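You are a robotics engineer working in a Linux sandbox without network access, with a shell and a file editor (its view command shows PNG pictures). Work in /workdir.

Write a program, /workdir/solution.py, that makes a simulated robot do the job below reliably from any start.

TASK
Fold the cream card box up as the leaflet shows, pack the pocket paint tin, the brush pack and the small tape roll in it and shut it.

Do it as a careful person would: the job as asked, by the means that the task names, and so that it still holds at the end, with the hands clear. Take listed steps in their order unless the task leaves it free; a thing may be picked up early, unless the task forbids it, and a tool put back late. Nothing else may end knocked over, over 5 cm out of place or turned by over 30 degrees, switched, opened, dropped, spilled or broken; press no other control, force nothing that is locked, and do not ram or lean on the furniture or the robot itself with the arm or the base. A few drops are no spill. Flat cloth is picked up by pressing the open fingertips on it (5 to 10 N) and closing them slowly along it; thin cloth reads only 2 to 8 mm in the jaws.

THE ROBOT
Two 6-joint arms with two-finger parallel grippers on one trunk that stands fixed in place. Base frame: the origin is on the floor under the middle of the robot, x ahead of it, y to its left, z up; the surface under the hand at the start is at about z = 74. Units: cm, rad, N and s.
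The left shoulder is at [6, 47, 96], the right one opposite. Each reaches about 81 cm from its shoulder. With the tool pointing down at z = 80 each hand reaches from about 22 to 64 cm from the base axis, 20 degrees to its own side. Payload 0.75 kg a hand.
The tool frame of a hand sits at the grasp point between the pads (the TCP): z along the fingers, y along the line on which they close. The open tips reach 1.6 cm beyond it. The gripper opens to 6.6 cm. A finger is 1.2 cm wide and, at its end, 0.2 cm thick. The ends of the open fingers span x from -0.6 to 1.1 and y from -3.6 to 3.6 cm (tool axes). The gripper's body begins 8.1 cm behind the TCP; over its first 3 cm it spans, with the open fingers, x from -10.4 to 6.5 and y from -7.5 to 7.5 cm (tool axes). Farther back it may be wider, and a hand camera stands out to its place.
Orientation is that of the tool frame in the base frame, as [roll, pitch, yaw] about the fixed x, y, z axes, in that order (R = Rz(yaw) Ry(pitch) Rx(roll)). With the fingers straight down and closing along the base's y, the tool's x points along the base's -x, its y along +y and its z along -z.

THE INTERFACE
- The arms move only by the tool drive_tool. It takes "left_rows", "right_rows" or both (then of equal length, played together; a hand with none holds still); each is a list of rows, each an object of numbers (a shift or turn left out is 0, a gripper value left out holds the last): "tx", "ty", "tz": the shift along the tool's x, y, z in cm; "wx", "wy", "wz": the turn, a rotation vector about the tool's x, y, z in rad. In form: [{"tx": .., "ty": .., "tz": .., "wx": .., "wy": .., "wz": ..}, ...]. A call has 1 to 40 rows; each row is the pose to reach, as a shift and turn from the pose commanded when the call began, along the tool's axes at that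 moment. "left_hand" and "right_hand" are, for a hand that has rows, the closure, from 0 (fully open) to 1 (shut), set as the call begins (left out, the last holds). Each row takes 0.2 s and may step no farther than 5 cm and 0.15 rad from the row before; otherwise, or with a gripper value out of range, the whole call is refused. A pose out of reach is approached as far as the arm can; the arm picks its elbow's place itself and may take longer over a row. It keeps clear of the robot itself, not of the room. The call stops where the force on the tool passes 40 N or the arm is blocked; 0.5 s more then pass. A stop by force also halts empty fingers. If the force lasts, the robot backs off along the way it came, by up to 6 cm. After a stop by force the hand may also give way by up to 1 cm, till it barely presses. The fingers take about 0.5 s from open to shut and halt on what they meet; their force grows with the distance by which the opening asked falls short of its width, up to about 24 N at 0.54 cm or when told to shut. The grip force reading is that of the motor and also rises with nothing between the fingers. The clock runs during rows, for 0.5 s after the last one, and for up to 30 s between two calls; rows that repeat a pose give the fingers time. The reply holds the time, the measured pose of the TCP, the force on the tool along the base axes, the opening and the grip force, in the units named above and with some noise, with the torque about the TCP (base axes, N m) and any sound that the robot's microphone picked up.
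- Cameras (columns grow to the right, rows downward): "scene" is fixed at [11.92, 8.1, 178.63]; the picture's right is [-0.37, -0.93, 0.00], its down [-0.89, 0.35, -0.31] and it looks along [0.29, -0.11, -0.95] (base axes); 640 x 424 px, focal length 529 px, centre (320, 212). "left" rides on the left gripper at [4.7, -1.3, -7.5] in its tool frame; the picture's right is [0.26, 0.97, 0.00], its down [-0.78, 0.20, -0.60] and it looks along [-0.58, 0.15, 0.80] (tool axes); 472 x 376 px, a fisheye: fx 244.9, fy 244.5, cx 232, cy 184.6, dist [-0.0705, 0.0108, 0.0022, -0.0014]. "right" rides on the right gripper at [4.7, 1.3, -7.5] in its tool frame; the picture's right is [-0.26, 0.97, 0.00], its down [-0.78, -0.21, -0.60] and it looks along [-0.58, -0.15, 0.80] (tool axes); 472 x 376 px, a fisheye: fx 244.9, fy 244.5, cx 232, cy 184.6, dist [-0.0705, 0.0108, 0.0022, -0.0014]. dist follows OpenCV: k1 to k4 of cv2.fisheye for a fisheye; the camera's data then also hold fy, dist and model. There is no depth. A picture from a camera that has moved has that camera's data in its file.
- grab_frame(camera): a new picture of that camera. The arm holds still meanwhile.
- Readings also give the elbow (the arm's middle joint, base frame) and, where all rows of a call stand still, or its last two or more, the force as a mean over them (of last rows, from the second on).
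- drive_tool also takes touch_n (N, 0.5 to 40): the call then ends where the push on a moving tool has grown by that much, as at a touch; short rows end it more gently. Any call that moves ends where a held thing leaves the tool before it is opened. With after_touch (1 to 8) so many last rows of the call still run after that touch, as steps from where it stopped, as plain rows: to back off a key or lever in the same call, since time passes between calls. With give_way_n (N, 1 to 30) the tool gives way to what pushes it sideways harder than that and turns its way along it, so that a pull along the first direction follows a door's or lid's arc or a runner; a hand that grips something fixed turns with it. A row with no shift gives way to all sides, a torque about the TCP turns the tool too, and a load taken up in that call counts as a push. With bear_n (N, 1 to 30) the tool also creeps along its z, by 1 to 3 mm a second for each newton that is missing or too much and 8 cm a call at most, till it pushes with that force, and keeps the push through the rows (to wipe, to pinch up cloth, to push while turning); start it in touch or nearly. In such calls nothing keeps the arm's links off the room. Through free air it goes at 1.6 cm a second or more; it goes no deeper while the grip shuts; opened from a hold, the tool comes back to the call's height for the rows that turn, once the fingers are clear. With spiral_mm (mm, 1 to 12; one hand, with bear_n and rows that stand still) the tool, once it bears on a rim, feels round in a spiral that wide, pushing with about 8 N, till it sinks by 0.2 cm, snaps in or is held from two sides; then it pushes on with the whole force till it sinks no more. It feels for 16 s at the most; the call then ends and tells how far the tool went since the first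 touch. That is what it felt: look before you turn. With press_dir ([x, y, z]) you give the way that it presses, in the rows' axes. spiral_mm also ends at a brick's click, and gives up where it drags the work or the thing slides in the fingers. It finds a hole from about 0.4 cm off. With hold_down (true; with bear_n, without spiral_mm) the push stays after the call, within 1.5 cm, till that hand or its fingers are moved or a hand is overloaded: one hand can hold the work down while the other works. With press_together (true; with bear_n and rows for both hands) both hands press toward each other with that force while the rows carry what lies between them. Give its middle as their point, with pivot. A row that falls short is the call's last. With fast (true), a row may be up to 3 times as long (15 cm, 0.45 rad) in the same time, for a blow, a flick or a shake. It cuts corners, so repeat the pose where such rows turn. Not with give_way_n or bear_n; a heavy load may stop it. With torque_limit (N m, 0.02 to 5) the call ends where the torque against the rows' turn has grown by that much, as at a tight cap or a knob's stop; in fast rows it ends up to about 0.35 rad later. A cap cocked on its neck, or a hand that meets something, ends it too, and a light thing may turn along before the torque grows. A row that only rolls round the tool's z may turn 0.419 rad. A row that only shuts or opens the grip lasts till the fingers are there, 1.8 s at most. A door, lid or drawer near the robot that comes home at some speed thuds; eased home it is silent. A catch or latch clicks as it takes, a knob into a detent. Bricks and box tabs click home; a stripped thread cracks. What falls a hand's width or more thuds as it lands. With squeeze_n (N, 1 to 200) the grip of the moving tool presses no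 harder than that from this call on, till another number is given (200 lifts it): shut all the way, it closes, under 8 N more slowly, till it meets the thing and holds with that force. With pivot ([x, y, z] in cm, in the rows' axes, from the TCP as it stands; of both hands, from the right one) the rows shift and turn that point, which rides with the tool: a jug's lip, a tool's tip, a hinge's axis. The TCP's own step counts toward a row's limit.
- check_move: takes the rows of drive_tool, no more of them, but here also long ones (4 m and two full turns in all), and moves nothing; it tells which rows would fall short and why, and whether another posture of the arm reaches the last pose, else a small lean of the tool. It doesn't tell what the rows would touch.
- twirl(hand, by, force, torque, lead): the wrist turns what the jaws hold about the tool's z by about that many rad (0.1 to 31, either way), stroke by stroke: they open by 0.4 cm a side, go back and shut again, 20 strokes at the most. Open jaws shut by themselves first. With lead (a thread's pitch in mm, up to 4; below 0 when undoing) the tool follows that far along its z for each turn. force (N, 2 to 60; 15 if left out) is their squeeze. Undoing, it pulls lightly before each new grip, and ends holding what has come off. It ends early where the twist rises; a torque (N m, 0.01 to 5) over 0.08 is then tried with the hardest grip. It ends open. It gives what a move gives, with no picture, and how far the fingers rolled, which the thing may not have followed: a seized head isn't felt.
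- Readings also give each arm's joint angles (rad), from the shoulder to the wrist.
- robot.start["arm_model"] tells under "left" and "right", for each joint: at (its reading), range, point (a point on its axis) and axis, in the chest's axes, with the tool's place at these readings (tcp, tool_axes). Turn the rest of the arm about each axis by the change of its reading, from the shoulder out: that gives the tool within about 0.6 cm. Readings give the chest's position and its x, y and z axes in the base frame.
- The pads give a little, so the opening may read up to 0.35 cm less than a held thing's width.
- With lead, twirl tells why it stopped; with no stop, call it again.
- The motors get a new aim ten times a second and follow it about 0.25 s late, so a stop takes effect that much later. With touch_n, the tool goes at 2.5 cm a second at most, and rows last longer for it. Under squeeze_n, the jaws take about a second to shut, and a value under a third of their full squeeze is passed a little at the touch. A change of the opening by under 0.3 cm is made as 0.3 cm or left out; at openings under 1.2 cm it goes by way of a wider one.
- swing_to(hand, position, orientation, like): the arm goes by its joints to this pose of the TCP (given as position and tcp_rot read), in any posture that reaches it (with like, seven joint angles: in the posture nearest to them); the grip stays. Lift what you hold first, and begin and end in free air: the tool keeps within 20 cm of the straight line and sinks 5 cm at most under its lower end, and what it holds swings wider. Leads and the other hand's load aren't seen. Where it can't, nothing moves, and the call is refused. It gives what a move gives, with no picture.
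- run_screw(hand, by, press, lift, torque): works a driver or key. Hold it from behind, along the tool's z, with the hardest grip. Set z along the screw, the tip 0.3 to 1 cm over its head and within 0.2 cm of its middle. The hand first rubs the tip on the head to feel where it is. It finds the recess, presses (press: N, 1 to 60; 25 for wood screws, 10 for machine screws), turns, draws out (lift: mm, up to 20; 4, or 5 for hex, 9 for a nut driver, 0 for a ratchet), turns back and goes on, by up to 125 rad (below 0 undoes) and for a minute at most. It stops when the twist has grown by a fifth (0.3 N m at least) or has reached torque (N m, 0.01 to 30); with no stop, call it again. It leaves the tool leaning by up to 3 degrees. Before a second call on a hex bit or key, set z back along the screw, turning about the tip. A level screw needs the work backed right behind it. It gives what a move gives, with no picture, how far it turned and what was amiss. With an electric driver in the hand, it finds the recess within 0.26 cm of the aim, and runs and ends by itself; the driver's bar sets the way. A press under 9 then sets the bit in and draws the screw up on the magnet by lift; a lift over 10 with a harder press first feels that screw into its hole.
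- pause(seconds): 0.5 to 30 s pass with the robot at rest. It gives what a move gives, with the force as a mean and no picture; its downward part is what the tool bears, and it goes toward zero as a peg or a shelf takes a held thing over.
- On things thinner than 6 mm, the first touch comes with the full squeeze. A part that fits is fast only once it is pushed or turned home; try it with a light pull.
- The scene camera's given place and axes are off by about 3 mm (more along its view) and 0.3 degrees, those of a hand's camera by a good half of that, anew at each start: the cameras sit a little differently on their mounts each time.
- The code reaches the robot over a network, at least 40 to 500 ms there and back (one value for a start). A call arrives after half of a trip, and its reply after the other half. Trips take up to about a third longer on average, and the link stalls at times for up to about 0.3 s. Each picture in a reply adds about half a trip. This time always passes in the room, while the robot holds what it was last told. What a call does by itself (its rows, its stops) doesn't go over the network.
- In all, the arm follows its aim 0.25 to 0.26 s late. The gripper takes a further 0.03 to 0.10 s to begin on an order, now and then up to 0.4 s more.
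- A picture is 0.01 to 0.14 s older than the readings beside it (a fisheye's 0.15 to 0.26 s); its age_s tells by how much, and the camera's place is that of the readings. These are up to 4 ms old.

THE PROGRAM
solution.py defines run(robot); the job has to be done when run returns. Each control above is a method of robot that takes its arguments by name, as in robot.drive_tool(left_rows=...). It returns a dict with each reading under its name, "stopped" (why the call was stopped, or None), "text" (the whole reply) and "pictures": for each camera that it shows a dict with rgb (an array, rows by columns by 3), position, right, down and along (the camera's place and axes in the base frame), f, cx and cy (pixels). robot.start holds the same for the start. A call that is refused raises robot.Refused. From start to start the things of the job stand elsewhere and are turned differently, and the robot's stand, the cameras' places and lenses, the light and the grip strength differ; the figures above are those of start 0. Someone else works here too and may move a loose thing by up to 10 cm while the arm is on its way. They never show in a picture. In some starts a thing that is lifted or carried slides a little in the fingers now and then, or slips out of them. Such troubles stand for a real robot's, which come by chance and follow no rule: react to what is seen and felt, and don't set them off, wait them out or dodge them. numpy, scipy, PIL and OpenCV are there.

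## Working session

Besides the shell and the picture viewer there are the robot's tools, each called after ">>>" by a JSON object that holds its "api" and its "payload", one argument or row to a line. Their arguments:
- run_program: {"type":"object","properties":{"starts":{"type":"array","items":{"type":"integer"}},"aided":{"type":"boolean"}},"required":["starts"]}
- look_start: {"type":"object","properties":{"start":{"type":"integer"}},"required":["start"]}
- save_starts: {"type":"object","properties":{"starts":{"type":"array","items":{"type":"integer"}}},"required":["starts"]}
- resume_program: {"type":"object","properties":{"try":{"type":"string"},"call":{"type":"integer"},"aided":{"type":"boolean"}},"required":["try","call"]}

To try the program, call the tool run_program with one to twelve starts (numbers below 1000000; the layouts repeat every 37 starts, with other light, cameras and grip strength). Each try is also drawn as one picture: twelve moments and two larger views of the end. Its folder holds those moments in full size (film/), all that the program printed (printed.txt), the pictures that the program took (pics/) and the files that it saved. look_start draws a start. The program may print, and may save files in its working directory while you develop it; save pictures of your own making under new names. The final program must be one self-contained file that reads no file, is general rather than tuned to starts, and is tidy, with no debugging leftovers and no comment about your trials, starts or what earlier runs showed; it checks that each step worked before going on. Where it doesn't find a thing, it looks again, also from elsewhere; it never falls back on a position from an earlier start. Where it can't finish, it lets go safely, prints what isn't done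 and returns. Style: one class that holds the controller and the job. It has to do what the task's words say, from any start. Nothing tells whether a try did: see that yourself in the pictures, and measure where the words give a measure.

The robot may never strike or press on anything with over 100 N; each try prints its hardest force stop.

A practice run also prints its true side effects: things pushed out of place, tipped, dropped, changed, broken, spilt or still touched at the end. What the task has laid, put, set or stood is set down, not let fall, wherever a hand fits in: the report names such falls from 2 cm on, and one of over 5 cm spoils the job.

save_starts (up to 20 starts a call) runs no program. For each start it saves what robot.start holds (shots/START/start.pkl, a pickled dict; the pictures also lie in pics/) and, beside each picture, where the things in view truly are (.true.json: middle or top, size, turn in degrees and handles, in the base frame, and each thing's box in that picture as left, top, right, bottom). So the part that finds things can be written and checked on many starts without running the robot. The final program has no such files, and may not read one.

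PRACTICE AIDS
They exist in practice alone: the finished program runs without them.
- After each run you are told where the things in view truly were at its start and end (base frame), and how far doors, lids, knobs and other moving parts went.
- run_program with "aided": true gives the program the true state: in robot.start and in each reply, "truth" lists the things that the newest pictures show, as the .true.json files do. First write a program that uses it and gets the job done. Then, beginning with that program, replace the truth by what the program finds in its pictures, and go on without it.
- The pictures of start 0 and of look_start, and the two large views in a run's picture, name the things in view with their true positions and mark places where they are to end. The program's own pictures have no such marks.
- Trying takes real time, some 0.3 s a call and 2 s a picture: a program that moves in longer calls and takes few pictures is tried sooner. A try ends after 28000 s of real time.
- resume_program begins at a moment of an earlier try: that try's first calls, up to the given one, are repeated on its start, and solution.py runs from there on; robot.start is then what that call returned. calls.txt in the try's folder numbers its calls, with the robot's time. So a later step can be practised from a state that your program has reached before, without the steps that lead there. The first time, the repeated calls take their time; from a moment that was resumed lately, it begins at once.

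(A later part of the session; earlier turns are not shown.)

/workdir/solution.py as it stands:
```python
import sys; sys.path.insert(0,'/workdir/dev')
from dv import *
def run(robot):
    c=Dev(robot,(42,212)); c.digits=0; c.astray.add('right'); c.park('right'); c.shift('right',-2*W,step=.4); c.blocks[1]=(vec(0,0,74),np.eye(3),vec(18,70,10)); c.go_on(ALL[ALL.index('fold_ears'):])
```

```bash
cd /workdir/dev; cat > lq <<'E'
#!/bin/bash
# condensed log: notes and lines where something changed. usage: lq [run] [from] [to]
d=$(ls -d /workdir/runs/${1:-[0-9]}* | tail -1); echo $d
sed 's/np.float64//g; s/\.0\b//g' $d/log.txt | awk -v a=${2:-0} -v b=${3:-99999} '/^#[0-9]/{n=substr($1,2)+0} n>=a&&n<=b' | grep -v '| *$' | grep -v '| B=[^ ]*$' | grep -v '^ *trim\|^ *see .*[0-9] $' | cut -c1-${W:-170}
E
chmod +x lq; ./lg 1000 | head -8; ./lq
```

```text
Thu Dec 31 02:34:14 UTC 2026
/workdir/runs/044_start13
#213  | 
#214  r -7.9,-24.7,14.6 e-0.0,0.1,-0.4 F2,-0,4 g6.6 | 
    ##### fold_ears 214
    == folding the near front ear panel
    team right 8 4 (4, 4) lean [0. 0. 1.]
    near front ear [[-0.98, -0.2, 0.0], [0.0, 0.0, -1.0]]
/workdir/runs/044_start13
    ##### fold_ears 214
    == folding the near front ear panel
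    team right 8 4 (4, 4) lean [0. 0. 1.]
    near front ear [[-0.98, -0.2, 0], [0, 0, -1]]
#223  r -13.7,-11.6,4.7 e-0.2,-0.1,3.4 F1,2,4 g0 |  right hand out of reach, approached as far as the arm can: row 11 (row 11: the arm would meet the robot's body; short 
    STATE N=82 nf=-4 nb=-4 F=83 ff=-6 fb=-6 B=37.2,1.6,0.1/2/0
    == folding the near front ear panel
    team right 7 10 (0, 10.5) lean [0. 0. 1.]
    near front ear [[-0.83, 0.56, 0], [0, 0, -1]]
#247  r -13.7,-11.5,3.8 e-0.1,-0.1,2.5 F2,2,4 g0 |  right hand out of reach, approached as far as the arm can: row 8 (row 8: the arm would meet the robot's body; short by
#249  r -5.1,-5.7,5 e0,-0.2,2.4 F-6,-11,1 g0 | N=77 nf=119
#250 wait | nf=120
#251  r -5.9,-10.8,4.2 e0.1,0,2.6 F6,9,-4 g0 | N=76 nf=69
    STATE N=76 nf=69 nb=-4 F=83 ff=-6 fb=-6 B=37.1,1.7,0.1/2/0
    == folding the near back ear panel
    team left 9 7 (4, -4) lean [0. 0. 1.]
    near back ear [[0.51, -0.86, 0], [0, 0, -1]]
#272  l -6.8,4.2,2.6 e0.3,0.2,0.1 F-3,10,2 g0 | N=70 nb=155
#274  l -6.5,11.9,1.8 e0,0.1,0.3 F4,-9,-4 g0 | nb=91
#277  r 3.6,-4.4,0.4 e-0.4,-0.4,-0.9 F1,2,-6 g0 | nb=90 B=37.1,1.7,0.1/2/0
    STATE N=70 nf=69 nb=90 F=83 ff=-6 fb=-6 B=37.1,1.7,0.1/2/0
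    == folding the far front ear panel
    team right 7 5 (0, 10.5) lean [0. 0. 1.]
    far front ear [[-0.65, 0.76, -0], [0.16, 0.14, -0.98]]
#293  r 6.2,-4.7,2 e-0.3,-0.2,-0.5 F-10,-12,1 g0 | F=78 ff=148
#294 wait | ff=149
#295  r 6.8,-11.2,1.1 e-0.1,0.1,-0.4 F10,9,-4 g0 | F=76 ff=87
    STATE N=70 nf=69 nb=90 F=76 ff=87 fb=-6 B=37,1.8,0.1/2/0
    == folding the far back ear panel
    team left 0 7 (-4, -4) lean [0. 0. 1.]
    far back ear [[0.67, 0.74, 0], [0, 0, -1]]
#314  l 7.1,4.3,2.5 e0.2,0.3,-0.1 F-10,11,2 g0 | F=69 fb=162
#315 wait | fb=163
#316  l 6.5,11.8,1.5 e0,-0,-0 F8,-9,-4 g0 | fb=95
    STATE N=70 nf=69 nb=90 F=69 ff=87 fb=95 B=37,1.7,0.1/2/0
    ##### fold_front 325
    == folding the front wall
    team right 0 4 (0, 10.5) lean [0. 0. 1.]
    inner 0 0 [10]
#339  r -0.1,-16,0.5 e-0.1,-0.8,-0 F-1,1,8 g6.6 |  stopped in row 4 (right hand): the force on the tool passed its limit at 40 N (the readings are from after the stop); t
    BACK OFF stopped in row 4 (right hand): the force on the tool passed its limit at 40 N (the readings are from after the stop); the commanded pose is now the measured 
    STATE N=70 nf=69 nb=90 F=69 ff=87 fb=95 B=37,1.7,0.1/2/0
    == folding the front wall
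    team right 0 4 (0, 10.5) lean [0. 0. 1.]
    inner 0 0 [10]
#365  r 0.9,-14.3,2.4 e0.7,0.2,0.1 F-0,-22,-5 g6.6 | bk=4 B=37.4,2.4,0.6/3/4
#367  r 1,-12.4,4.8 e0.8,1.6,1.7 F-4,-11,0 g6.6 | bk=-0 rim=20 in=34 B=37.5,2.5,0/4/0
#368 wait | in=38
#369  r 0.6,-11.6,5.5 e0.3,1.6,1.5 F-2,-3,-4 g6.6 | rim=6 in=18
#376  r 0.5,-13.7,3.7 e0.5,0.1,0.6 F-6,-11,3 g3.4 | fr=4 rim=18 in=42
#377  r 0.6,-2.9,7 e0.5,0.8,2 F-2,-1,16 g3.3 | N=74 fr=96 nf=109 rim=20 F=74 in=47 ff=110
#378 wait | N=75 fr=95 nf=111 rim=21 F=75 in=54 ff=111
#379  r 0.3,-10.2,7.7 e0.2,0.6,0.6 F9,9,-3 g3.3 | fr=53 nf=77 rim=9 in=28 ff=87
    STATE N=75 fr=53 nf=77 nb=90 rim=9 F=75 in=28 ff=87 fb=95 B=37.5,2.4,0/4/0
    == folding the front wall
    team right 0 4 (0, 10.5) lean [0. 0. 1.]
    best left 27
    ridge 0 6 [-0.33 -0.58 -0.74] [ 0.  0. -1.]
#402  r 0.3,-6.9,6.4 e0.3,0.1,0.8 F-9,-11,6 g4.3 | fr=94 nf=105 rim=19 F=76 in=48 ff=106
#403  r 0.5,-6.4,6.1 e0.5,0.2,1.4 F-13,-19,17 g3.6 | N=76 nf=104 rim=20 in=55 ff=105 B=37.5,2.4,0/4/0
#404  r 0.4,-6.2,5.8 e0.4,0.6,1.9 F-2,-2,19 g3.4 | N=77 nf=106 F=77 in=61 ff=106
#405  r 0.4,-6.1,5.6 e0.4,0.8,2.2 F-10,-12,18 g3.2 | N=78 rim=19 F=78 in=65
#406  r 0.5,-6.2,5.6 e0.5,0.9,2.6 F-12,-12,21 g3 | fr=93 rim=18 in=69 B=37.6,2.4,0/4/0
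#407  r 0.5,-6.3,5.6 e0.5,1,2.8 F-11,-14,22 g2.7 | N=79 F=79 in=72
#408  r 0.5,-6.6,5.6 e0.5,1.1,3.1 F-12,-13,24 g2.1 | N=80 rim=20 F=80 in=71 ff=107
#409  r 0.8,-6.6,5.7 e0.8,1.1,4.4 F-2,-5,2 g2.1 | fr=91 nf=94 rim=23 in=70 ff=101 B=37.7,2.5,0/4/0 stopped in row 5 (right hand): the force on the tool passed its limit a
    BACK OFF stopped in row 5 (right hand): the force on the tool passed its limit at 41 N (the readings are from after the stop); the commanded pose is now the measured 
#410  r 0.8,-6.5,5.8 e0,0.2,0.1 F7,7,0 g3.3 | nf=95 rim=22 in=67 ff=95
#411  r 0.6,-6.4,13.4 e-0,0.4,0.7 F-1,-1,-6 g3.3 | fr=53 nf=80 rim=10 in=40 ff=87
#412  l 0.4,10.5,7.1 e0.2,-0.1,-0.1 F-0,1,-5 g0 | in=39 B=37.7,2.4,0.1/4/0
    STATE N=80 fr=53 nf=80 nb=90 rim=10 F=80 in=39 ff=87 fb=95 B=37.7,2.4,0.1/4/0
    == folding the front wall
    team right 0 4 (0, 10.5) lean [0. 0. 1.]
    best left 30
    ridge 0 6 [-0.33 -0.58 -0.74] [ 0.  0. -1.]
#433  r 0.3,-6.7,6.3 e0.3,0.3,0.7 F-8,-10,4 g4.4 | N=78 fr=91 nf=93 rim=17 in=58 ff=94
#434  r 0.4,-6.2,5.5 e0.4,0.4,0.8 F-6,-9,7 g3.9 | in=72
#435  r 0.4,-6.3,5.4 e0.4,0.5,1.5 F0,-3,22 g3.6 | N=79 nf=94 in=73
#436  r 0.4,-6.4,5.3 e0.4,0.5,1.9 F-10,-13,19 g3.3 | nf=95 in=76 ff=96
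#437  r 0.4,-6.5,5.3 e0.4,0.6,2.2 F-12,-17,21 g3 | N=80 nf=94 rim=16 in=80 ff=95 B=37.8,2.4,0/5/0
#438  r 0.5,-6.7,5.1 e0.5,0.7,2.4 F-14,-18,24 g2.5 | nf=93 rim=14 F=81 in=90 ff=94 B=37.8,2.5,0/5/0
#439  r 0.6,-6.9,5.1 e0.6,0.7,2.6 F-14,-18,23 g2.1 | N=81 nf=92 rim=12 in=99 ff=92
#440  r 0.7,-6.8,5.1 e0.7,0.9,3.8 F1,2,7 g2.3 | N=82 nf=93 rim=15 F=82 in=94 ff=93 B=37.9,2.6,0/5/0 stopped in row 5 (right hand): the force on the tool passed its limit 
    BACK OFF stopped in row 5 (right hand): the force on the tool passed its limit at 44 N (the readings are from after the stop); the commanded pose is now the measured 
#441  r 0.7,-6.8,5.2 e0,0,0.1 F-1,-1,-1 g3.5 | fr=89 nf=90 rim=16 in=87 ff=90 B=37.9,2.7,0/5/0
#442  r 0.7,-6.7,12.8 e0.1,0.2,0.7 F-2,-1,-5 g3.5 | fr=53 nf=81 rim=10 in=54 ff=87 B=37.9,4.5,0.1/5/0
    STATE N=82 fr=53 nf=81 nb=90 rim=10 F=82 in=54 ff=87 fb=95 B=37.9,4.5,0.1/5/0
    == folding the front wall
    team right 0 4 (0, 10.5) lean [0. 0. 1.]
    best left 20
    ridge 0 7 [-0.33 -0.58 -0.74] [ 0.  0. -1.]
#464  r 0.3,-6.8,6.5 e0.3,0.3,1 F-8,-11,2 g4.5 | N=79 fr=85 nf=88 rim=13 in=68 ff=89
#465  r 0.4,-5.9,6.3 e0.4,0.7,1.7 F-10,-9,11 g3.7 | fr=88 nf=89 rim=14 in=70
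#466  r 0.4,-5.7,6.2 e0.4,1,2.3 F2,6,21 g3.4 | fr=91 nf=93 rim=19 in=71 ff=92
#467  r 0.4,-5.8,6.1 e0.4,1.1,2.7 F-11,-11,19 g3 | nf=94 rim=20 in=72 ff=96
#468  r 0.4,-6,6 e0.4,1.2,3 F-12,-11,20 g2.6 | nf=95 rim=22 in=70 ff=98
#469  r 0.4,-6.2,5.9 e0.4,1.2,3.2 F-13,-11,22 g2.1 | N=80 nf=96 rim=23 in=68
#470  r 0.4,-6.3,5.8 e0.4,1.3,3.3 F-13,-12,24 g1.6 | fr=92 nf=102 rim=22 F=81 in=69 ff=105 B=37.9,4.5,0/5/0
#471  r 0.4,-6.3,5.8 e0.4,1.5,4.5 F-10,-6,34 g1.6 | nf=103 rim=24 in=67 ff=106
#472  r 0.6,-6.7,5.9 e0.6,1.1,4.6 F3,2,5 g0.7 | nf=104 rim=26 in=64 B=38.1,4.5,0/6/0 stopped in row 4 (right hand): the force on the tool passed its limit at 48 N (the re
    BACK OFF stopped in row 4 (right hand): the force on the tool passed its limit at 48 N (the readings are from after the stop); the commanded pose is now the measured 
#473  r 0.7,-6.4,6.2 e0.1,0.3,0.3 F-1,-2,-2 g1.9 | fr=88 nf=89 rim=17 in=68 ff=89
#474  r 0.5,-6.7,13.7 e0.1,0.2,0.8 F0,-2,-5 g1.9 | fr=53 nf=80 rim=12 in=54 ff=87
    STATE N=80 fr=53 nf=80 nb=90 rim=12 F=81 in=54 ff=87 fb=95 B=38.1,4.5,0.1/6/0
    == folding the front wall
    team right 0 4 (0, 10.5) lean [0. 0. 1.]
    best left 19
    ridge 0 7 [-0.33 -0.58 -0.74] [ 0.  0. -1.]
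#496  r 0.3,-6.8,6.4 e0.3,0.3,0.9 F-9,-10,3 g4.4 | N=78 fr=82 nf=88 rim=16 in=69 ff=88
#497  r 0.4,-5.7,6.3 e0.4,0.8,1.7 F-11,-9,12 g3.8 | fr=87 nf=92 rim=19 in=72 ff=89
#498  r 0.4,-5.6,6.2 e0.4,1.1,2.4 F2,6,22 g3.4 | N=79 fr=91 nf=97 rim=20 in=71 ff=92
#499  r 0.4,-5.7,6.1 e0.4,1.2,2.7 F-11,-9,19 g3 | N=80 fr=92 rim=21 in=72 ff=98
#500  r 0.4,-5.8,6 e0.4,1.3,3 F-8,-6,20 g2.6 | rim=23 in=71
#501  r 0.4,-5.9,5.9 e0.4,1.5,3.1 F-13,-10,21 g2.1 | fr=91 nf=96 rim=22 in=76 ff=96
#502  r 0.5,-6.1,5.7 e0.5,1.6,3.2 F-13,-11,22 g1.5 | N=81 nf=95 rim=23 in=78
#503  r 0.5,-6,5.7 e0.5,1.7,4.4 F-6,-1,35 g1.6 | rim=25 F=82 in=79
#504  r 0.8,-6.1,4.6 e0.8,1.6,3.3 F1,6,18 g0 | N=84 nf=92 rim=28 F=84 in=102 ff=92
#505  r 0.8,-6.2,4 e0.8,1.5,2.7 F-5,-3,15 g0 | N=85 fr=89 nf=90 rim=30 F=85 in=110 ff=90
    pinch 0
    BACK OFF the double wall is not in the fingers
#506  r 0.2,-7.5,8.9 e0.2,0.3,0.6 F-1,-1,-4 g0 | N=82 fr=53 nf=82 rim=14 F=83 in=62 ff=87
    STATE N=82 fr=53 nf=82 nb=90 rim=14 F=83 in=62 ff=87 fb=95 B=38.1,4.5,0.1/6/0
    == folding the front wall
    team right 0 5 (0, 10.5) lean [0. 0. 1.]
    best left 19
    ridge 0 7 [-0.33 -0.58 -0.74] [ 0.  0. -1.]
#528  r 0.3,-6.5,6.5 e0.3,0.6,0.9 F-10,-10,3 g4.4 | N=80 fr=58 rim=18 in=82
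#529  r 0.3,-5.9,6.3 e0.3,0.7,1.6 F-8,-8,13 g3.8 | fr=66 rim=19 in=86
#530  r 0.3,-5.6,6.1 e0.3,1.1,2.3 F-3,0,19 g3.4 | N=81 fr=70 in=88
#531  r 0.3,-5.7,5.5 e0.3,1.2,2.2 F-6,-5,13 g3 | N=88 fr=71 rim=21 F=88 in=97 ff=88
#532  r 0.3,-5.8,5.3 e0.3,1.4,2.3 F-7,-4,14 g2.5 | N=89 fr=73 rim=22 F=89 in=99
#533  r 0.3,-5.9,5.1 e0.3,1.5,2.4 F-4,-3,14 g2 | N=90 fr=75 rim=23 F=90 in=100 ff=89
#534  r 0.3,-6,4.9 e0.3,1.7,2.4 F-6,-4,14 g1.4 | fr=77 in=102
#536  r 0.2,-6.3,3.1 e0.2,1.4,1.8 F-6,-2,9 g0 | N=89 fr=90 rim=27 F=89 in=128 ff=90
#537  r 0.1,-6.3,3.1 e0.1,1.4,1.8 F-8,-4,8 g0 | rim=26 in=129
    pinch 0
    BACK OFF the double wall is not in the fingers
#538  r 0.2,-7.4,8.9 e0.2,0.4,0.6 F-2,-1,-6 g0 | N=82 fr=53 rim=14 F=83 in=74 ff=87
    STATE N=82 fr=53 nf=82 nb=90 rim=14 F=83 in=74 ff=87 fb=95 B=37.8,4.8,0.1/6/0
    FAILED folding the front wall
```

```bash
cd /workdir/runs; sed -n '/^#326/,/^#341/p' 044*/log.txt | cut -c1-140; sed -n '/^#360/,/^#379/p' 044*/log.txt | cut -c1-140; tail -n 22 041*/log.txt | cut -c1-140; grep -n "N=\|F=" 021*/log.txt | cut -c1-160 | tail -n 30
```

```text
#326  l -0.3,11.0,7.5 e-0.3,0.5,-0.3 F-5,6,3 g4.0 | 
#327 wait | 
#328  pic left | 
#329  l -0.0,10.6,7.7 e-0.0,0.1,-0.1 F-5,7,2 g0.0 | 
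#330  l 0.0,10.6,2.5 e0.0,0.1,0.2 F2,-1,2 g0.0 | 
#331  l 0.1,10.5,1.4 e0.1,0.0,0.3 F-4,5,2 g0.0 | 
#332  l -0.1,10.5,0.3 e-0.1,0.0,0.0 F-1,1,3 g0.0 | 
#333  l -0.1,10.6,0.3 e-0.1,0.1,-0.0 F-0,2,21 g0.0 | B=36.9,1.8,0.0/2/0
#334  r -0.1,-16.9,7.2 e-0.1,0.2,-0.4 F-5,-5,2 g6.6 | 
#335 wait | 
#336  pic right | 
#337  r -0.1,-16.0,1.4 e-0.1,-0.1,-0.5 F-5,-6,4 g6.6 | 
#338  r -0.1,-16.0,0.5 e-0.1,-0.2,-0.1 F-8,-7,21 g6.6 | 
#339  r -0.1,-16.0,0.5 e-0.1,-0.8,-0.0 F-1,1,8 g6.6 |  stopped in row 4 (right hand): the force on the tool passed its limit at 40 N (the re
    BACK OFF stopped in row 4 (right hand): the force on the tool passed its limit at 40 N (the readings are from after the stop); the comma
#340  r 0.1,-15.7,0.6 e0.2,0.2,0.1 F-0,-0,-4 g6.6 | 
#341  r -0.4,-15.8,7.9 e0.2,0.5,0.5 F-1,-1,-6 g6.6 | 
#360  pic right | 
#361  r 0.4,-15.5,2.4 e0.4,0.4,0.5 F-5,-5,4 g6.6 | 
#362  r 0.1,-15.7,0.5 e0.1,0.1,-0.0 F-5,-8,8 g6.6 | 
#363  r -0.1,-15.0,0.6 e-0.1,0.3,0.0 F-5,-13,6 g6.6 | 
#364  r 0.3,-14.8,0.7 e0.3,0.5,0.1 F-7,-22,4 g6.6 | B=37.1,1.9,0.1/3/0
#365  r 0.9,-14.3,2.4 e0.7,0.2,0.1 F-0,-22,-5 g6.6 | bk=4.0 B=37.4,2.4,0.6/3/4
#366 wait | B=37.4,2.4,0.7/4/4
#367  r 1.0,-12.4,4.8 e0.8,1.6,1.7 F-4,-11,0 g6.6 | bk=-0.0 rim=20.0 in=34.0 B=37.5,2.5,0.0/4/0
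#368 wait | in=38.0
#369  r 0.6,-11.6,5.5 e0.3,1.6,1.5 F-2,-3,-4 g6.6 | rim=6.0 in=18.0
#370 wait | B=37.5,2.4,0.0/4/0
#371  r 0.5,-15.1,4.2 e0.3,0.6,0.6 F7,7,-5 g6.6 | 
#372  r 0.0,-16.8,8.1 e0.0,0.3,0.6 F6,8,-4 g6.6 | 
#373 wait | 
#374  pic right | 
#375  r 0.2,-17.3,1.5 e0.1,0.4,0.5 F-0,1,3 g3.3 | 
#376  r 0.5,-13.7,3.7 e0.5,0.1,0.6 F-6,-11,3 g3.4 | fr=4.0 rim=18.0 in=42.0
#377  r 0.6,-2.9,7.0 e0.5,0.8,2.0 F-2,-1,16 g3.3 | N=74.0 fr=96.0 nf=109.0 rim=20.0 F=74.0 in=47.0 ff=110.0
#378 wait | N=75.0 fr=95.0 nf=111.0 rim=21.0 F=75.0 in=54.0 ff=111.0
#379  r 0.3,-10.2,7.7 e0.2,0.6,0.6 F9,9,-3 g3.3 | fr=53.0 nf=77.0 rim=9.0 in=28.0 ff=87.0
#116 wait | N=41.0
#117  r -6.9,-0.5,4.7 e1.8,-0.4,0.5 F-1,-1,-6 g6.6 | N=19.0
#118 wait | 
#119  r -11.1,-0.2,3.7 e0.2,-0.1,0.1 F6,14,-4 g6.6 | 
#120  r -13.0,-3.9,1.3 e-0.0,0.1,0.3 F1,2,3 g3.3 | 
#121  r -9.9,-3.6,3.7 e-1.0,0.4,0.3 F-8,-5,-2 g3.4 | N=54.0
#122  r -4.5,-3.8,3.1 e-0.6,0.2,0.3 F-9,-12,8 g3.3 | N=136.0 nf=-2.0 nb=-2.0
#123 wait | N=138.0 nf=-7.0 nb=-7.0
#124  r -9.2,-4.0,4.0 e0.1,-0.0,0.2 F6,13,-4 g3.3 | N=80.0 nf=-1.0 nb=-1.0
#125 wait | 
#126  r -4.5,-4.0,2.7 e-0.9,0.0,0.3 F-12,-15,15 g3.4 | N=140.0 nf=-10.0 nb=-10.0
#127 wait | N=145.0 nf=-25.0 nb=-25.0
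#128  r -9.1,-3.9,4.1 e0.1,0.1,0.4 F6,12,-3 g3.3 | N=86.0 nf=-10.0 nb=-10.0 B=41.1,4.2,0.0/-4/0
#129 wait | 
#130  r -4.4,-4.1,2.3 e-1.0,-0.1,0.4 F-15,-22,22 g3.4 | N=146.0 nf=-25.0 nb=-25.0
#131 wait | N=159.0 nf=-72.0 nb=-71.0
#132  r -9.1,-3.9,4.1 e0.2,0.1,0.3 F5,12,-3 g3.3 | N=93.0 nf=-37.0 nb=-37.0
#133 wait | 
#134  r -4.4,-4.3,1.5 e-1.1,-0.3,0.1 F-14,-19,24 g3.4 | N=160.0 nf=-76.0 nb=-76.0
#135 wait | N=161.0 nf=-78.0 nb=-78.0
#136  r -9.3,-4.1,4.1 e0.0,-0.1,0.3 F5,12,-4 g3.3 | N=96.0 nf=-44.0 nb=-44.0
#137 wait | 
47:#102  l 4.6,5.6,3.4 e0.6,0.1,0.7 F9,-6,1 g3.3 | F=132
49:#104  l 9.2,5.8,3.6 e-0.1,0.2,-0.1 F-10,7,2 g3.2 | F=77
60:#113  l -9.7,12.6,2.0 e-0.1,0.1,0.1 F-5,7,2 g0.0 | N=89 nb=12 B=39.3,2.2,0.0/3/0
61:#114  l -7.8,12.2,2.2 e-0.2,0.2,0.1 F-5,8,3 g0.0 | N=92 nb=32 B=39.3,2.2,0.1/3/0
62:#115  l -6.4,11.4,2.3 e-0.3,0.5,0.2 F-9,11,6 g0.0 | N=94 bk=-1 nb=49 lid=1
63:#116  l -5.5,10.8,2.3 e-0.3,0.9,0.1 F-12,20,11 g0.0 | N=93 bk=-2 nb=57 B=39.8,1.9,0.1/2/0
64:#117  l -4.8,9.2,2.3 e-0.2,0.6,0.0 F-10,16,6 g0.0 | N=92 bk=0 nb=90 lid=0 B=40.0,1.8,0.0/2/0
66:#119  l -5.1,5.8,2.7 e0.0,0.3,0.2 F-5,9,2 g0.0 | N=82 nb=135
67:#120 wait | N=81
68:#121  l -6.1,10.9,2.3 e-0.1,0.0,0.2 F5,-9,-4 g0.0 | N=78 nb=79
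79:#130  l 10.1,12.8,1.9 e-0.0,0.1,0.1 F12,-10,-2 g0.0 | F=80 fb=10
80:#131  l 8.5,12.9,2.0 e0.1,0.2,0.1 F11,-8,-4 g0.0 | F=88 fb=20 B=40.0,1.9,0.0/2/0
81:#132  l 6.7,12.1,2.0 e0.2,0.1,-0.0 F11,-8,-3 g0.0 | F=89 fb=40 B=40.0,1.9,0.1/2/0
82:#133  l 5.6,10.6,2.2 e0.3,0.2,0.0 F1,2,-4 g0.0 | F=91 fb=74
83:#134  l 4.8,8.7,2.3 e0.1,0.4,0.0 F-8,11,2 g0.0 | F=92 fb=108
84:#135  l 5.1,6.5,2.2 e-0.1,0.2,-0.1 F-9,10,1 g0.0 | F=79 fb=131
85:#136  l 6.1,5.0,2.4 e0.0,0.2,0.1 F-11,13,2 g0.0 | F=69 fb=146
86:#137 wait | F=68 fb=147
99:#148  r -9.7,-12.5,2.1 e-0.1,-0.1,0.2 F-7,-8,2 g0.0 | N=90 nf=13
100:#149  r -7.6,-12.0,2.1 e-0.1,-0.1,0.1 F-8,-8,2 g0.0 | N=92 nf=36
105:#154  r -5.1,-5.6,2.5 e0.0,-0.2,0.0 F-7,-12,2 g0.0 | N=82 nf=136
106:#155 wait | N=80 nf=137
107:#156  r -5.8,-10.8,2.1 e0.2,0.1,-0.0 F8,10,-4 g0.0 | N=77 nf=80
117:#164  r 12.3,-11.6,2.3 e0.1,0.1,0.4 F8,6,-3 g0.0 | F=69 ff=2
118:#165  r 11.0,-12.4,2.5 e0.3,0.1,0.6 F14,10,-2 g0.0 | F=78 ff=8
119:#166  r 9.1,-12.4,2.6 e0.3,0.1,0.7 F14,9,-3 g0.0 | F=90 ff=17
120:#167  r 7.3,-11.5,2.5 e0.3,0.1,0.5 F12,8,-3 g0.0 | F=91 ff=40
121:#168  r 6.0,-10.1,2.5 e0.3,-0.2,0.3 F-8,-9,1 g0.0 | F=92 ff=68 B=40.3,2.1,0.1/3/0
123:#170  r 5.5,-5.9,2.4 e-0.1,-0.0,0.2 F-12,-12,2 g0.0 | F=78 ff=131 B=40.3,2.1,0.0/3/0
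124:#171  r 6.4,-4.4,2.5 e-0.1,0.1,0.2 F-12,-13,2 g0.0 | F=71 ff=148
```

```bash
cd /workdir/runs; for r in 025 026 027 028 029 030; do echo == $r; sed -n '3,40p' $r*/solution.py | cut -c1-230; grep "^#" $r*/log.txt | grep "rim=\|in=\|N=\|click" | cut -c1-150 | tail -n 22; done
```

```text
== 025
def run(robot):
    c=Dev(robot,(22,196)); c.box(); h='right'
    c.roll_in(h,0,c.goal[h][1]); c.view(h)
#199  r 0.3,-8.0,5.5 e0.3,0.2,1.0 F-6,-5,6 g4.5 | N=77 fr=90 nf=97 rim=31 F=78 in=24 ff=96
#201  r 0.7,-6.9,4.8 e0.7,-0.3,1.4 F-13,-18,17 g4.5 | N=79 fr=93 nf=103 rim=37 F=79 in=38 ff=103 B=40.3,2.8,0.0/5/0
#202  pic right | in=40 B=40.3,2.9,0.0/5/0
#203  r 0.8,-6.9,4.6 e0.8,0.4,1.8 F2,-2,16 g2.7 | N=81 fr=92 nf=100 rim=18 F=81 in=80 ff=100 B=40.3,2.9,0.0/6/0
#204  r 0.8,-7.5,4.3 e0.8,-0.2,1.4 F4,-3,27 g1.6 | N=86 fr=89 nf=90 rim=31 F=86 in=114 ff=90
#206  r 0.8,-7.5,4.2 e0.8,-0.2,1.7 F-2,-6,24 g1.5 | rim=33 right hand out of reach, approached as far as the arm can: row 2 (row 2: joint 6 at its end
#207  r 0.8,-7.5,4.3 e0.8,-0.1,2.0 F3,1,23 g1.4 | rim=26 in=120 right hand out of reach, approached as far as the arm can: row 5 (row 5: joint 6 at it
#208  r 0.7,-7.8,4.4 e0.7,-0.2,2.3 F-1,-3,26 g1.3 | N=88 fr=88 rim=29 F=88 in=119 B=40.2,2.8,0.0/5/0 right hand out of reach, approached as far as the
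#209  r 0.7,-7.9,4.7 e0.7,-0.0,2.7 F-4,-6,30 g1.1 | N=89 fr=89 rim=18 F=89 in=129 right hand out of reach, approached as far as the arm can: row 9 (ro
#210  r 0.8,-7.9,5.2 e0.8,0.1,3.3 F-6,-9,36 g0.5 | fr=90 rim=-6 in=145 right hand out of reach, approached as far as the arm can: row 12 (row 12: join
#212  r 0.5,-8.8,4.5 e0.5,-0.8,2.5 F5,4,12 g3.1 | fr=74 nf=110 rim=9 F=90 in=105 B=40.1,2.7,0.0/5/0
#213  r -0.3,-15.3,9.5 e-0.3,-7.2,0.6 F8,5,-4 g3.0 | N=80 fr=51 nf=79 rim=3 F=77 in=82
== 026
def run(robot):
    c=Dev(robot,(22,208)); c.box(); h='right'; o='left'
    R=c.goal[h][1]
    c.go(h,c.at(.5,-7.65,1.6),grip=1.3,rows=5)
    c.let_go(o)
    opts=[]
    for u in (5,6,-4.5,-5.5):
        for deg in (35,42):
            for az in (0,20,-20,40,-40):
                for flip in (1,-1):
                    d=turn(W,az)@c.B[:,1]; R=lean(d,deg)@upright(d*flip)
                    opts.append((abs(az)*.1+abs(deg-42)*.1,[(c.at(u,-7.6,4.9)-d*1.4,R)],(u,deg,az,flip)))
    cost,poses,tag=c.ranked(o,opts,0,avoid=c.hand_balls(h))[0]; c.note(cost,tag)
    p,R=poses[0]
    c.travel(o,p+2.5*W,R,grip=0)
    c.go(o,p+.3*W,step=.5); c.view(h)
    for f in (5,10,15,20,25,30):
        c.go(o,p,push=-f*W,rows=5)
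    c.view(h)
    c.grip(h,0); c.view(h); c.wait(2)
    c.grip(h,3)
    c.go(o,p+3*W,step=.6)
    c.shift(h,7*W); c.view(h)
#209  r 0.8,-7.6,2.9 e0.3,0.1,1.3 F-9,-11,10 g1.4 | rim=43 in=122 B=40.3,2.8,0.0/5/0
#210  l -0.1,10.1,1.3 e-0.1,0.1,0.0 F0,1,-5 g0.0 | rim=44 B=40.3,2.9,0.0/5/0
#215  l 5.7,-8.9,5.1 e0.2,0.0,0.2 F-10,9,1 g0.0 | N=88 rim=50 F=88 in=120 B=40.4,3.0,0.1/5/0 stopped in row 6 (right hand): the held thing left the to
#217  l 5.8,-8.8,4.9 e0.3,0.1,0.0 F-4,3,23 g0.0 | rim=60 in=112
#218  l 5.8,-8.8,4.9 e0.3,0.1,-0.0 F-1,2,32 g0.0 | rim=66 in=106 B=40.4,2.9,0.1/5/0
#219  l 5.7,-9.0,5.3 e0.2,-0.0,0.4 F-9,9,2 g0.0 | rim=62 in=109 B=40.4,3.0,0.1/5/0 stopped in row 3 (left hand): the force on the tool passed its limi
#220  pic right | in=110 B=40.4,3.0,0.0/5/0
#221  r 0.8,-7.5,2.5 e0.3,0.1,0.9 F-3,-5,0 g0.8 | rim=61 in=118 B=40.6,3.2,0.1/3/0
#224  r 0.8,-7.4,2.4 e0.3,0.3,0.8 F4,5,2 g3.0 | N=87 fr=88 nf=89 rim=49 F=87 in=104 B=40.6,3.0,0.0/3/0
#225  l 5.9,-8.8,7.6 e0.4,0.1,-0.3 F11,-12,-5 g0.0 | in=103 B=40.6,2.8,0.1/4/0
#226  r 0.8,-7.4,10.0 e0.3,0.3,1.4 F-1,-1,-5 g3.0 | N=80 fr=54 nf=80 rim=34 F=78 in=73 B=40.6,3.7,0.1/4/0
== 027
def run(robot):
    c=Dev(robot,(26,213)); c.box(); c.digits=1; h='right'; o='left'
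    p=c.goal[o][0]-.3*W
    c.goal[h]=c.tip(h)[0]-W*.3,c.goal[h][1]
    c.grip(h,0,rows=10,squeeze_n=4)
    for f in (5,10,15,20):
        c.go(o,p,push=-f*W,rows=5)
    c.wait(4)
    v=c.B[:,1]
    for d in (-.4,.8,-.8,.4):
        c.shift(h,v*d,rows=4)
    c.wait(4)
    c.shift(h,0,push=-12*W,rows=6)
    c.wait(3); c.view(h)
    c.grip(h,3)
    c.go(o,p+3*W,step=.6)
    c.shift(h,7*W)
#214  r 0.8,-7.6,2.8 e-0.0,-0.0,0.3 F-8,-10,2 g1.4 | N=87.4 fr=90.4 nf=89.9 nb=78.3 rim=44.6 F=87.4 in=122.2 ff=89.7 fb=85.4 nw=0.1 fw=0.1 B=40.3,2.9,
#215  l 5.6,-8.9,5.1 e0.1,0.0,0.2 F-12,14,13 g0.0 | N=87.5 bk=-0.2 nf=89.8 rim=44.9 in=122.0
#216  l 5.6,-8.9,5.1 e0.1,0.0,0.2 F6,-5,18 g0.0 | bk=-0.1 nf=89.9 rim=45.4 F=87.5 in=121.6 lid=0.1
#217  l 5.7,-8.9,5.1 e0.1,0.0,0.2 F5,-2,24 g0.0 | nf=89.8 rim=46.3 in=121.1
#218  l 5.6,-8.7,4.9 e0.1,0.2,0.0 F16,-18,25 g0.0 | N=88.1 fr=90.5 bk=0.0 nf=90.1 rim=64.9 F=88.1 in=105.7 lid=-0.0 B=40.3,2.9,0.0/5/0
#219 wait | N=88.2 rim=65.5 F=88.2 in=105.3
#220  r 0.8,-7.6,2.7 e-0.0,0.3,0.2 F-2,-2,1 g1.2 | N=88.0 fr=89.9 nf=89.6 rim=62.8 F=88.0 in=110.0 stopped in row 5 (right hand): the held thing left 
#221  r 1.0,-6.5,3.4 e0.2,0.3,0.7 F-9,-11,1 g1.3 | N=87.8 fr=89.6 bk=0.1 rim=59.0 F=87.8 in=111.7 lid=0.1 B=40.5,4.1,0.6/3/2
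#222  r 1.0,-6.9,3.3 e0.2,0.7,0.6 F10,13,-5 g1.2 | fr=89.7 bk=0.9 rim=58.7 in=112.7 lid=0.6 B=40.4,3.6,0.4/4/2
#223  r 1.0,-7.0,3.3 e0.2,0.2,0.6 F-10,-12,2 g1.2 | bk=1.0 rim=58.3 in=112.8 lid=0.4 B=40.5,3.5,0.4/5/1
#224 wait | rim=58.1 B=40.5,3.6,0.4/4/2
#225  r 0.6,-7.3,2.1 e-0.2,-0.1,-0.6 F3,3,6 g1.2 | fr=90.1 bk=-0.0 nf=89.8 nb=78.2 rim=57.7 in=116.3 fb=85.3 lid=0.0 B=40.4,3.3,0.1/3/0
#228  r 0.3,-7.4,2.0 e-0.5,-0.1,-0.8 F-1,-1,-3 g3.0 | N=87.3 fr=88.5 nf=89.5 rim=52.1 F=87.3 in=103.4 B=40.2,2.9,0.1/4/0
#229  l 7.0,-10.0,15.2 e1.4,-1.1,7.3 F10,-12,-2 g0.0 | N=87.0 fr=88.1 nf=89.4 rim=50.9 F=87.0 in=99.6 B=40.2,2.6,0.1/5/0
#230  r 0.8,-6.8,10.9 e-0.0,0.5,1.2 F-0,-1,-5 g2.9 | N=86.9 fr=86.4 bk=2.1 nf=89.2 nb=78.1 rim=43.3 F=86.9 in=94.8 fb=85.2 lid=2.2 B=40.7,2.3,6.2/5/14
== 028
def run(robot):
    c=Dev(robot,(27,219)); c.box(); c.digits=1; h='right'; o='left'
    p=c.goal[o][0]
    c.go(o,p,push=-10*W,rows=3)
    c.go(h,c.at(.6,-7.7,1.),grip=2.,squeeze_n=200,push=-3*W,rows=6)
    c.goal[h]=c.tip(h)[0],c.goal[h][1]
    c.shift(h,0,grip=0,rows=8)
    c.wait(2)
    c.go(o,p,push=-20*W,rows=6)
    c.wait(2)
    c.grip(h,0,squeeze_n=8,rows=8)
    c.grip(h,0,squeeze_n=2,rows=8)
    c.view(h)
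    c.grip(h,3)
    c.go(o,p+3*W,step=.6)
    c.view(h)
#220  l 5.6,-8.7,4.9 e0.1,0.2,0.0 F-9,12,17 g0.0 | N=88.1 fr=90.2 rim=65.1 F=88.1 in=105.2 B=40.3,2.9,0.1/5/0
#221  r 0.4,-7.5,1.1 e-0.2,0.2,0.1 F3,4,5 g2.1 | N=87.8 fr=88.9 bk=-0.4 rim=67.0 F=87.8 in=101.0 lid=0.1
#222  r 0.4,-7.7,1.0 e-0.0,-0.2,-0.2 F-4,-5,2 g0.8 | N=88.3 fr=90.0 bk=-0.9 nb=78.2 rim=68.8 F=88.3 in=111.2 lid=-0.6 B=40.5,3.0,0.2/4/1
#223 wait | fr=90.1 bk=-0.5 rim=68.2 in=111.9 lid=-0.2 B=40.5,3.0,0.1/4/0
#224  l 5.5,-8.6,4.9 e0.0,0.3,0.0 F2,-3,16 g0.0 | N=88.2 fr=90.4 bk=0.0 rim=67.1 F=88.2 in=112.9 lid=-0.0 B=40.4,3.2,0.0/4/0
#226  r 0.3,-7.5,1.0 e-0.1,-0.1,-0.1 F5,6,-10 g0.9 | rim=66.7 in=113.2 B=40.4,3.2,0.1/4/0
#227  r 0.3,-7.5,1.0 e-0.1,-0.1,-0.1 F8,10,-7 g0.9 | fr=90.5 rim=66.0 in=113.8 B=40.4,3.2,0.0/3/0
#229  r 0.3,-7.4,1.1 e-0.1,0.0,0.0 F3,4,-4 g3.0 | N=88.1 rim=64.4 F=88.1 in=100.7 B=40.4,3.2,0.0/4/0
#230  l 5.8,-8.8,7.7 e0.2,0.1,-0.2 F-1,0,-5 g0.0 | N=87.1 fr=88.3 nb=78.1 rim=52.9 F=87.1 in=99.9 fb=85.3 B=40.3,2.3,0.1/5/0
#231  pic right | rim=52.8 in=99.8
== 029
def run(robot):
    c=Dev(robot,(28,223)); c.box(); c.digits=1; h='right'; o='left'
    c.shift(o,3*W,step=.6)
    c.wait(2)
    c.shift(h,0,push=-25*W,rows=8); c.wait(2); c.shift(h,0,push=-3*W,rows=3); c.box()
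    opts=[]
    for u in (5,6,7):
        for deg in (20,28,35,42):
            for az in (0,20,-20,40,-40,-60):
                for flip in (1,-1):
                    d=turn(W,az)@c.B[:,1]; R=lean(d,deg)@upright(c.B[:,0]*flip)
                    opts.append((abs(az)*.1+abs(deg)*.3,[(c.at(u,-7.4,5.4),R)],(u,deg,az,flip)))
    cost,poses,tag=c.ranked(o,opts,0,avoid=c.hand_balls(h))[0]; c.note(cost,tag)
    p,R=poses[0]
    c.travel(o,p+2.5*W,R,grip=0)
    c.go(o,p+.3*W,step=.5); c.view(o)
    for f in (5,10,15,20,25):
        c.go(o,p-.3*W,push=-f*W,rows=5)
    c.wait(2)
    c.grip(h,0,squeeze_n=8,rows=8)
    c.grip(h,0,squeeze_n=2,rows=8)
    c.view(h)
    c.grip(h,3)
    c.go(o,p+3*W,step=.6)
    c.view(h)
#224  l 5.6,-8.8,7.8 e0.2,0.1,-0.1 F1,-1,-4 g0.0 | N=88.2 fr=90.3 bk=0.0 rim=67.2 F=88.2 in=112.7 lid=-0.0 B=40.3,3.3,0.1/4/0
#225 wait | fr=90.2 in=112.8 B=40.4,3.3,0.1/4/0
#226  r -0.0,-7.8,1.0 e-0.3,-0.3,-0.2 F10,13,15 g0.8 | fr=90.1 bk=-0.1 rim=66.8 in=113.1 B=40.3,2.9,0.1/3/0
#227 wait | rim=66.9
#229  l 6.2,-7.4,7.8 e0.2,0.0,-0.1 F-12,13,2 g0.0 | rim=66.7 in=113.2 B=40.5,3.1,0.0/3/0
#230  l 6.0,-7.4,5.6 e0.0,0.0,-0.1 F2,-1,3 g0.0 | in=113.3
#232  l 6.2,-7.5,5.5 e0.2,-0.1,0.4 F-13,13,13 g0.0 | fr=90.1 bk=-0.3 rim=66.9 in=113.1 B=40.7,3.0,0.1/2/0
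#233  l 6.2,-7.3,5.3 e0.2,0.1,0.2 F-4,3,18 g0.0 | fr=90.2 bk=-0.1 rim=66.8 lid=0.1
#234  l 6.3,-7.3,5.2 e0.3,0.1,0.1 F13,-10,23 g0.0 | rim=67.0 in=112.9
#235  l 5.5,-6.3,2.4 e-0.5,1.1,-2.7 F-8,9,19 g0.0 | bk=0.2 rim=67.2 F=88.1 in=112.8 ff=89.8 lid=-0.2 B=40.8,3.0,0.1/2/0
#236  l 5.5,-6.2,2.4 e-0.5,1.2,-2.7 F5,-8,9 g0.0 | rim=67.1 B=40.8,3.0,0.0/2/0
#238  r 0.6,-7.8,1.0 e0.1,-0.3,-0.1 F11,11,-5 g0.9 | fr=90.1 rim=66.7 in=113.2 ff=89.7 B=40.8,3.0,0.1/2/0
#239  r 0.6,-7.8,1.1 e0.1,-0.2,-0.0 F-1,-4,-5 g0.9 | fr=90.2 bk=0.4 rim=66.2 in=113.6 B=40.8,3.0,0.2/2/1
#240  pic right | bk=0.5 in=113.7 B=40.8,3.1,0.2/2/1
#241  r 0.5,-7.4,1.2 e-0.1,0.1,0.1 F3,3,-4 g3.0 | N=87.5 fr=89.1 bk=0.6 rim=56.1 F=87.3 in=107.7 ff=89.5 B=40.8,3.1,0.3/2/1
#242  l 6.3,-7.3,8.2 e0.3,0.1,-0.2 F-1,1,-4 g0.0 | N=86.5 fr=88.6 bk=0.1 nb=78.1 rim=51.2 F=86.4 in=100.7 ff=89.4 fb=85.3 lid=0.0 B=41.2,2.5,0.1/1/0
#243  pic right | fr=88.5 bk=0.2 in=100.6
== 030
def run(robot):
    c=Dev(robot,(29,231)); c.box(); c.digits=1; h='right'; o='left'
    c.grip(h,0,squeeze_n=3,rows=8); c.box()
    p=c.at(6,-7.65,5.2)
    c.go(o,p+.5*W,step=.2)
    for f in (5,10,15):
        c.go(o,p,push=-f*W,rows=5)
    c.wait(2); c.view(o)
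    c.grip(h,1.25,rows=8)
    c.wait(2)
    c.go(o,p,push=-20*W,rows=5)
    c.wait(2)
    c.grip(h,0,squeeze_n=6,rows=8)
    c.grip(h,0,squeeze_n=12,rows=8)
    c.grip(h,0,squeeze_n=200,rows=8)
    c.grip(h,3)
    c.go(o,p+3*W,step=.6)
    c.view(h)
#232  r 0.3,-7.7,1.0 e-0.1,-0.0,-0.1 F1,2,-5 g0.9 | fr=90.1 bk=-0.1 rim=66.6 B=40.7,3.2,0.1/2/0
#234  l 6.4,-7.7,5.8 e0.4,-0.1,0.6 F11,-8,15 g0.0 | bk=-0.9 rim=66.8 in=113.1 lid=-0.3 B=40.9,3.3,0.3/1/1
#235  l 6.2,-7.5,5.5 e0.2,0.2,0.3 F11,-7,20 g0.0 | N=88.4 bk=0.1 rim=71.2 F=88.4 in=108.9 lid=-0.1 B=40.9,3.3,0.1/1/0
#236  l 6.2,-7.5,5.4 e0.2,0.2,0.2 F14,-10,25 g0.0 | N=88.8 fr=89.7 bk=-0.1 rim=80.7 F=88.8 in=99.7 lid=0.1 heard: click, click
#237 wait | fr=89.9 rim=80.9 in=99.5 ff=89.9
#238  pic left | rim=81.0 in=99.4
#239  r 0.2,-7.7,1.0 e-0.2,-0.0,-0.1 F7,10,-4 g1.2 | N=89.0 fr=90.1 rim=85.2 F=89.0 in=95.2 ff=90.1
#240 wait | N=89.2 fr=90.3 rim=89.4 F=89.2 in=91.1
#241  l 6.2,-7.2,5.1 e0.2,0.4,-0.1 F6,-2,27 g0.0 | N=89.3 fr=90.0 bk=-0.0 rim=90.7 F=89.3 in=89.9 ff=89.7
#242 wait | N=89.5 fr=90.2 rim=92.6 F=89.5 in=87.9 ff=89.8
#243  r 0.1,-7.7,1.1 e-0.3,0.0,-0.0 F-6,-7,5 g0.8 | N=89.6 fr=90.3 rim=93.3 F=89.6 in=87.3 B=40.8,3.3,0.1/1/0
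#244  r 0.1,-7.7,1.1 e-0.3,0.0,-0.0 F-6,-5,5 g0.8 | rim=93.5 in=87.1
#245  r 0.1,-7.7,1.1 e-0.3,0.0,-0.0 F-4,-3,6 g0.8 | N=89.7 F=89.7
#246  r 0.0,-7.8,0.9 e-0.3,-0.1,-0.2 F-3,-4,2 g3.0 | rim=94.1 in=86.5
#247  l 6.2,-7.5,8.2 e0.2,0.1,0.0 F-1,1,-5 g0.0 | fr=89.4 rim=92.3 in=86.8 ff=89.6 lid=0.0
```

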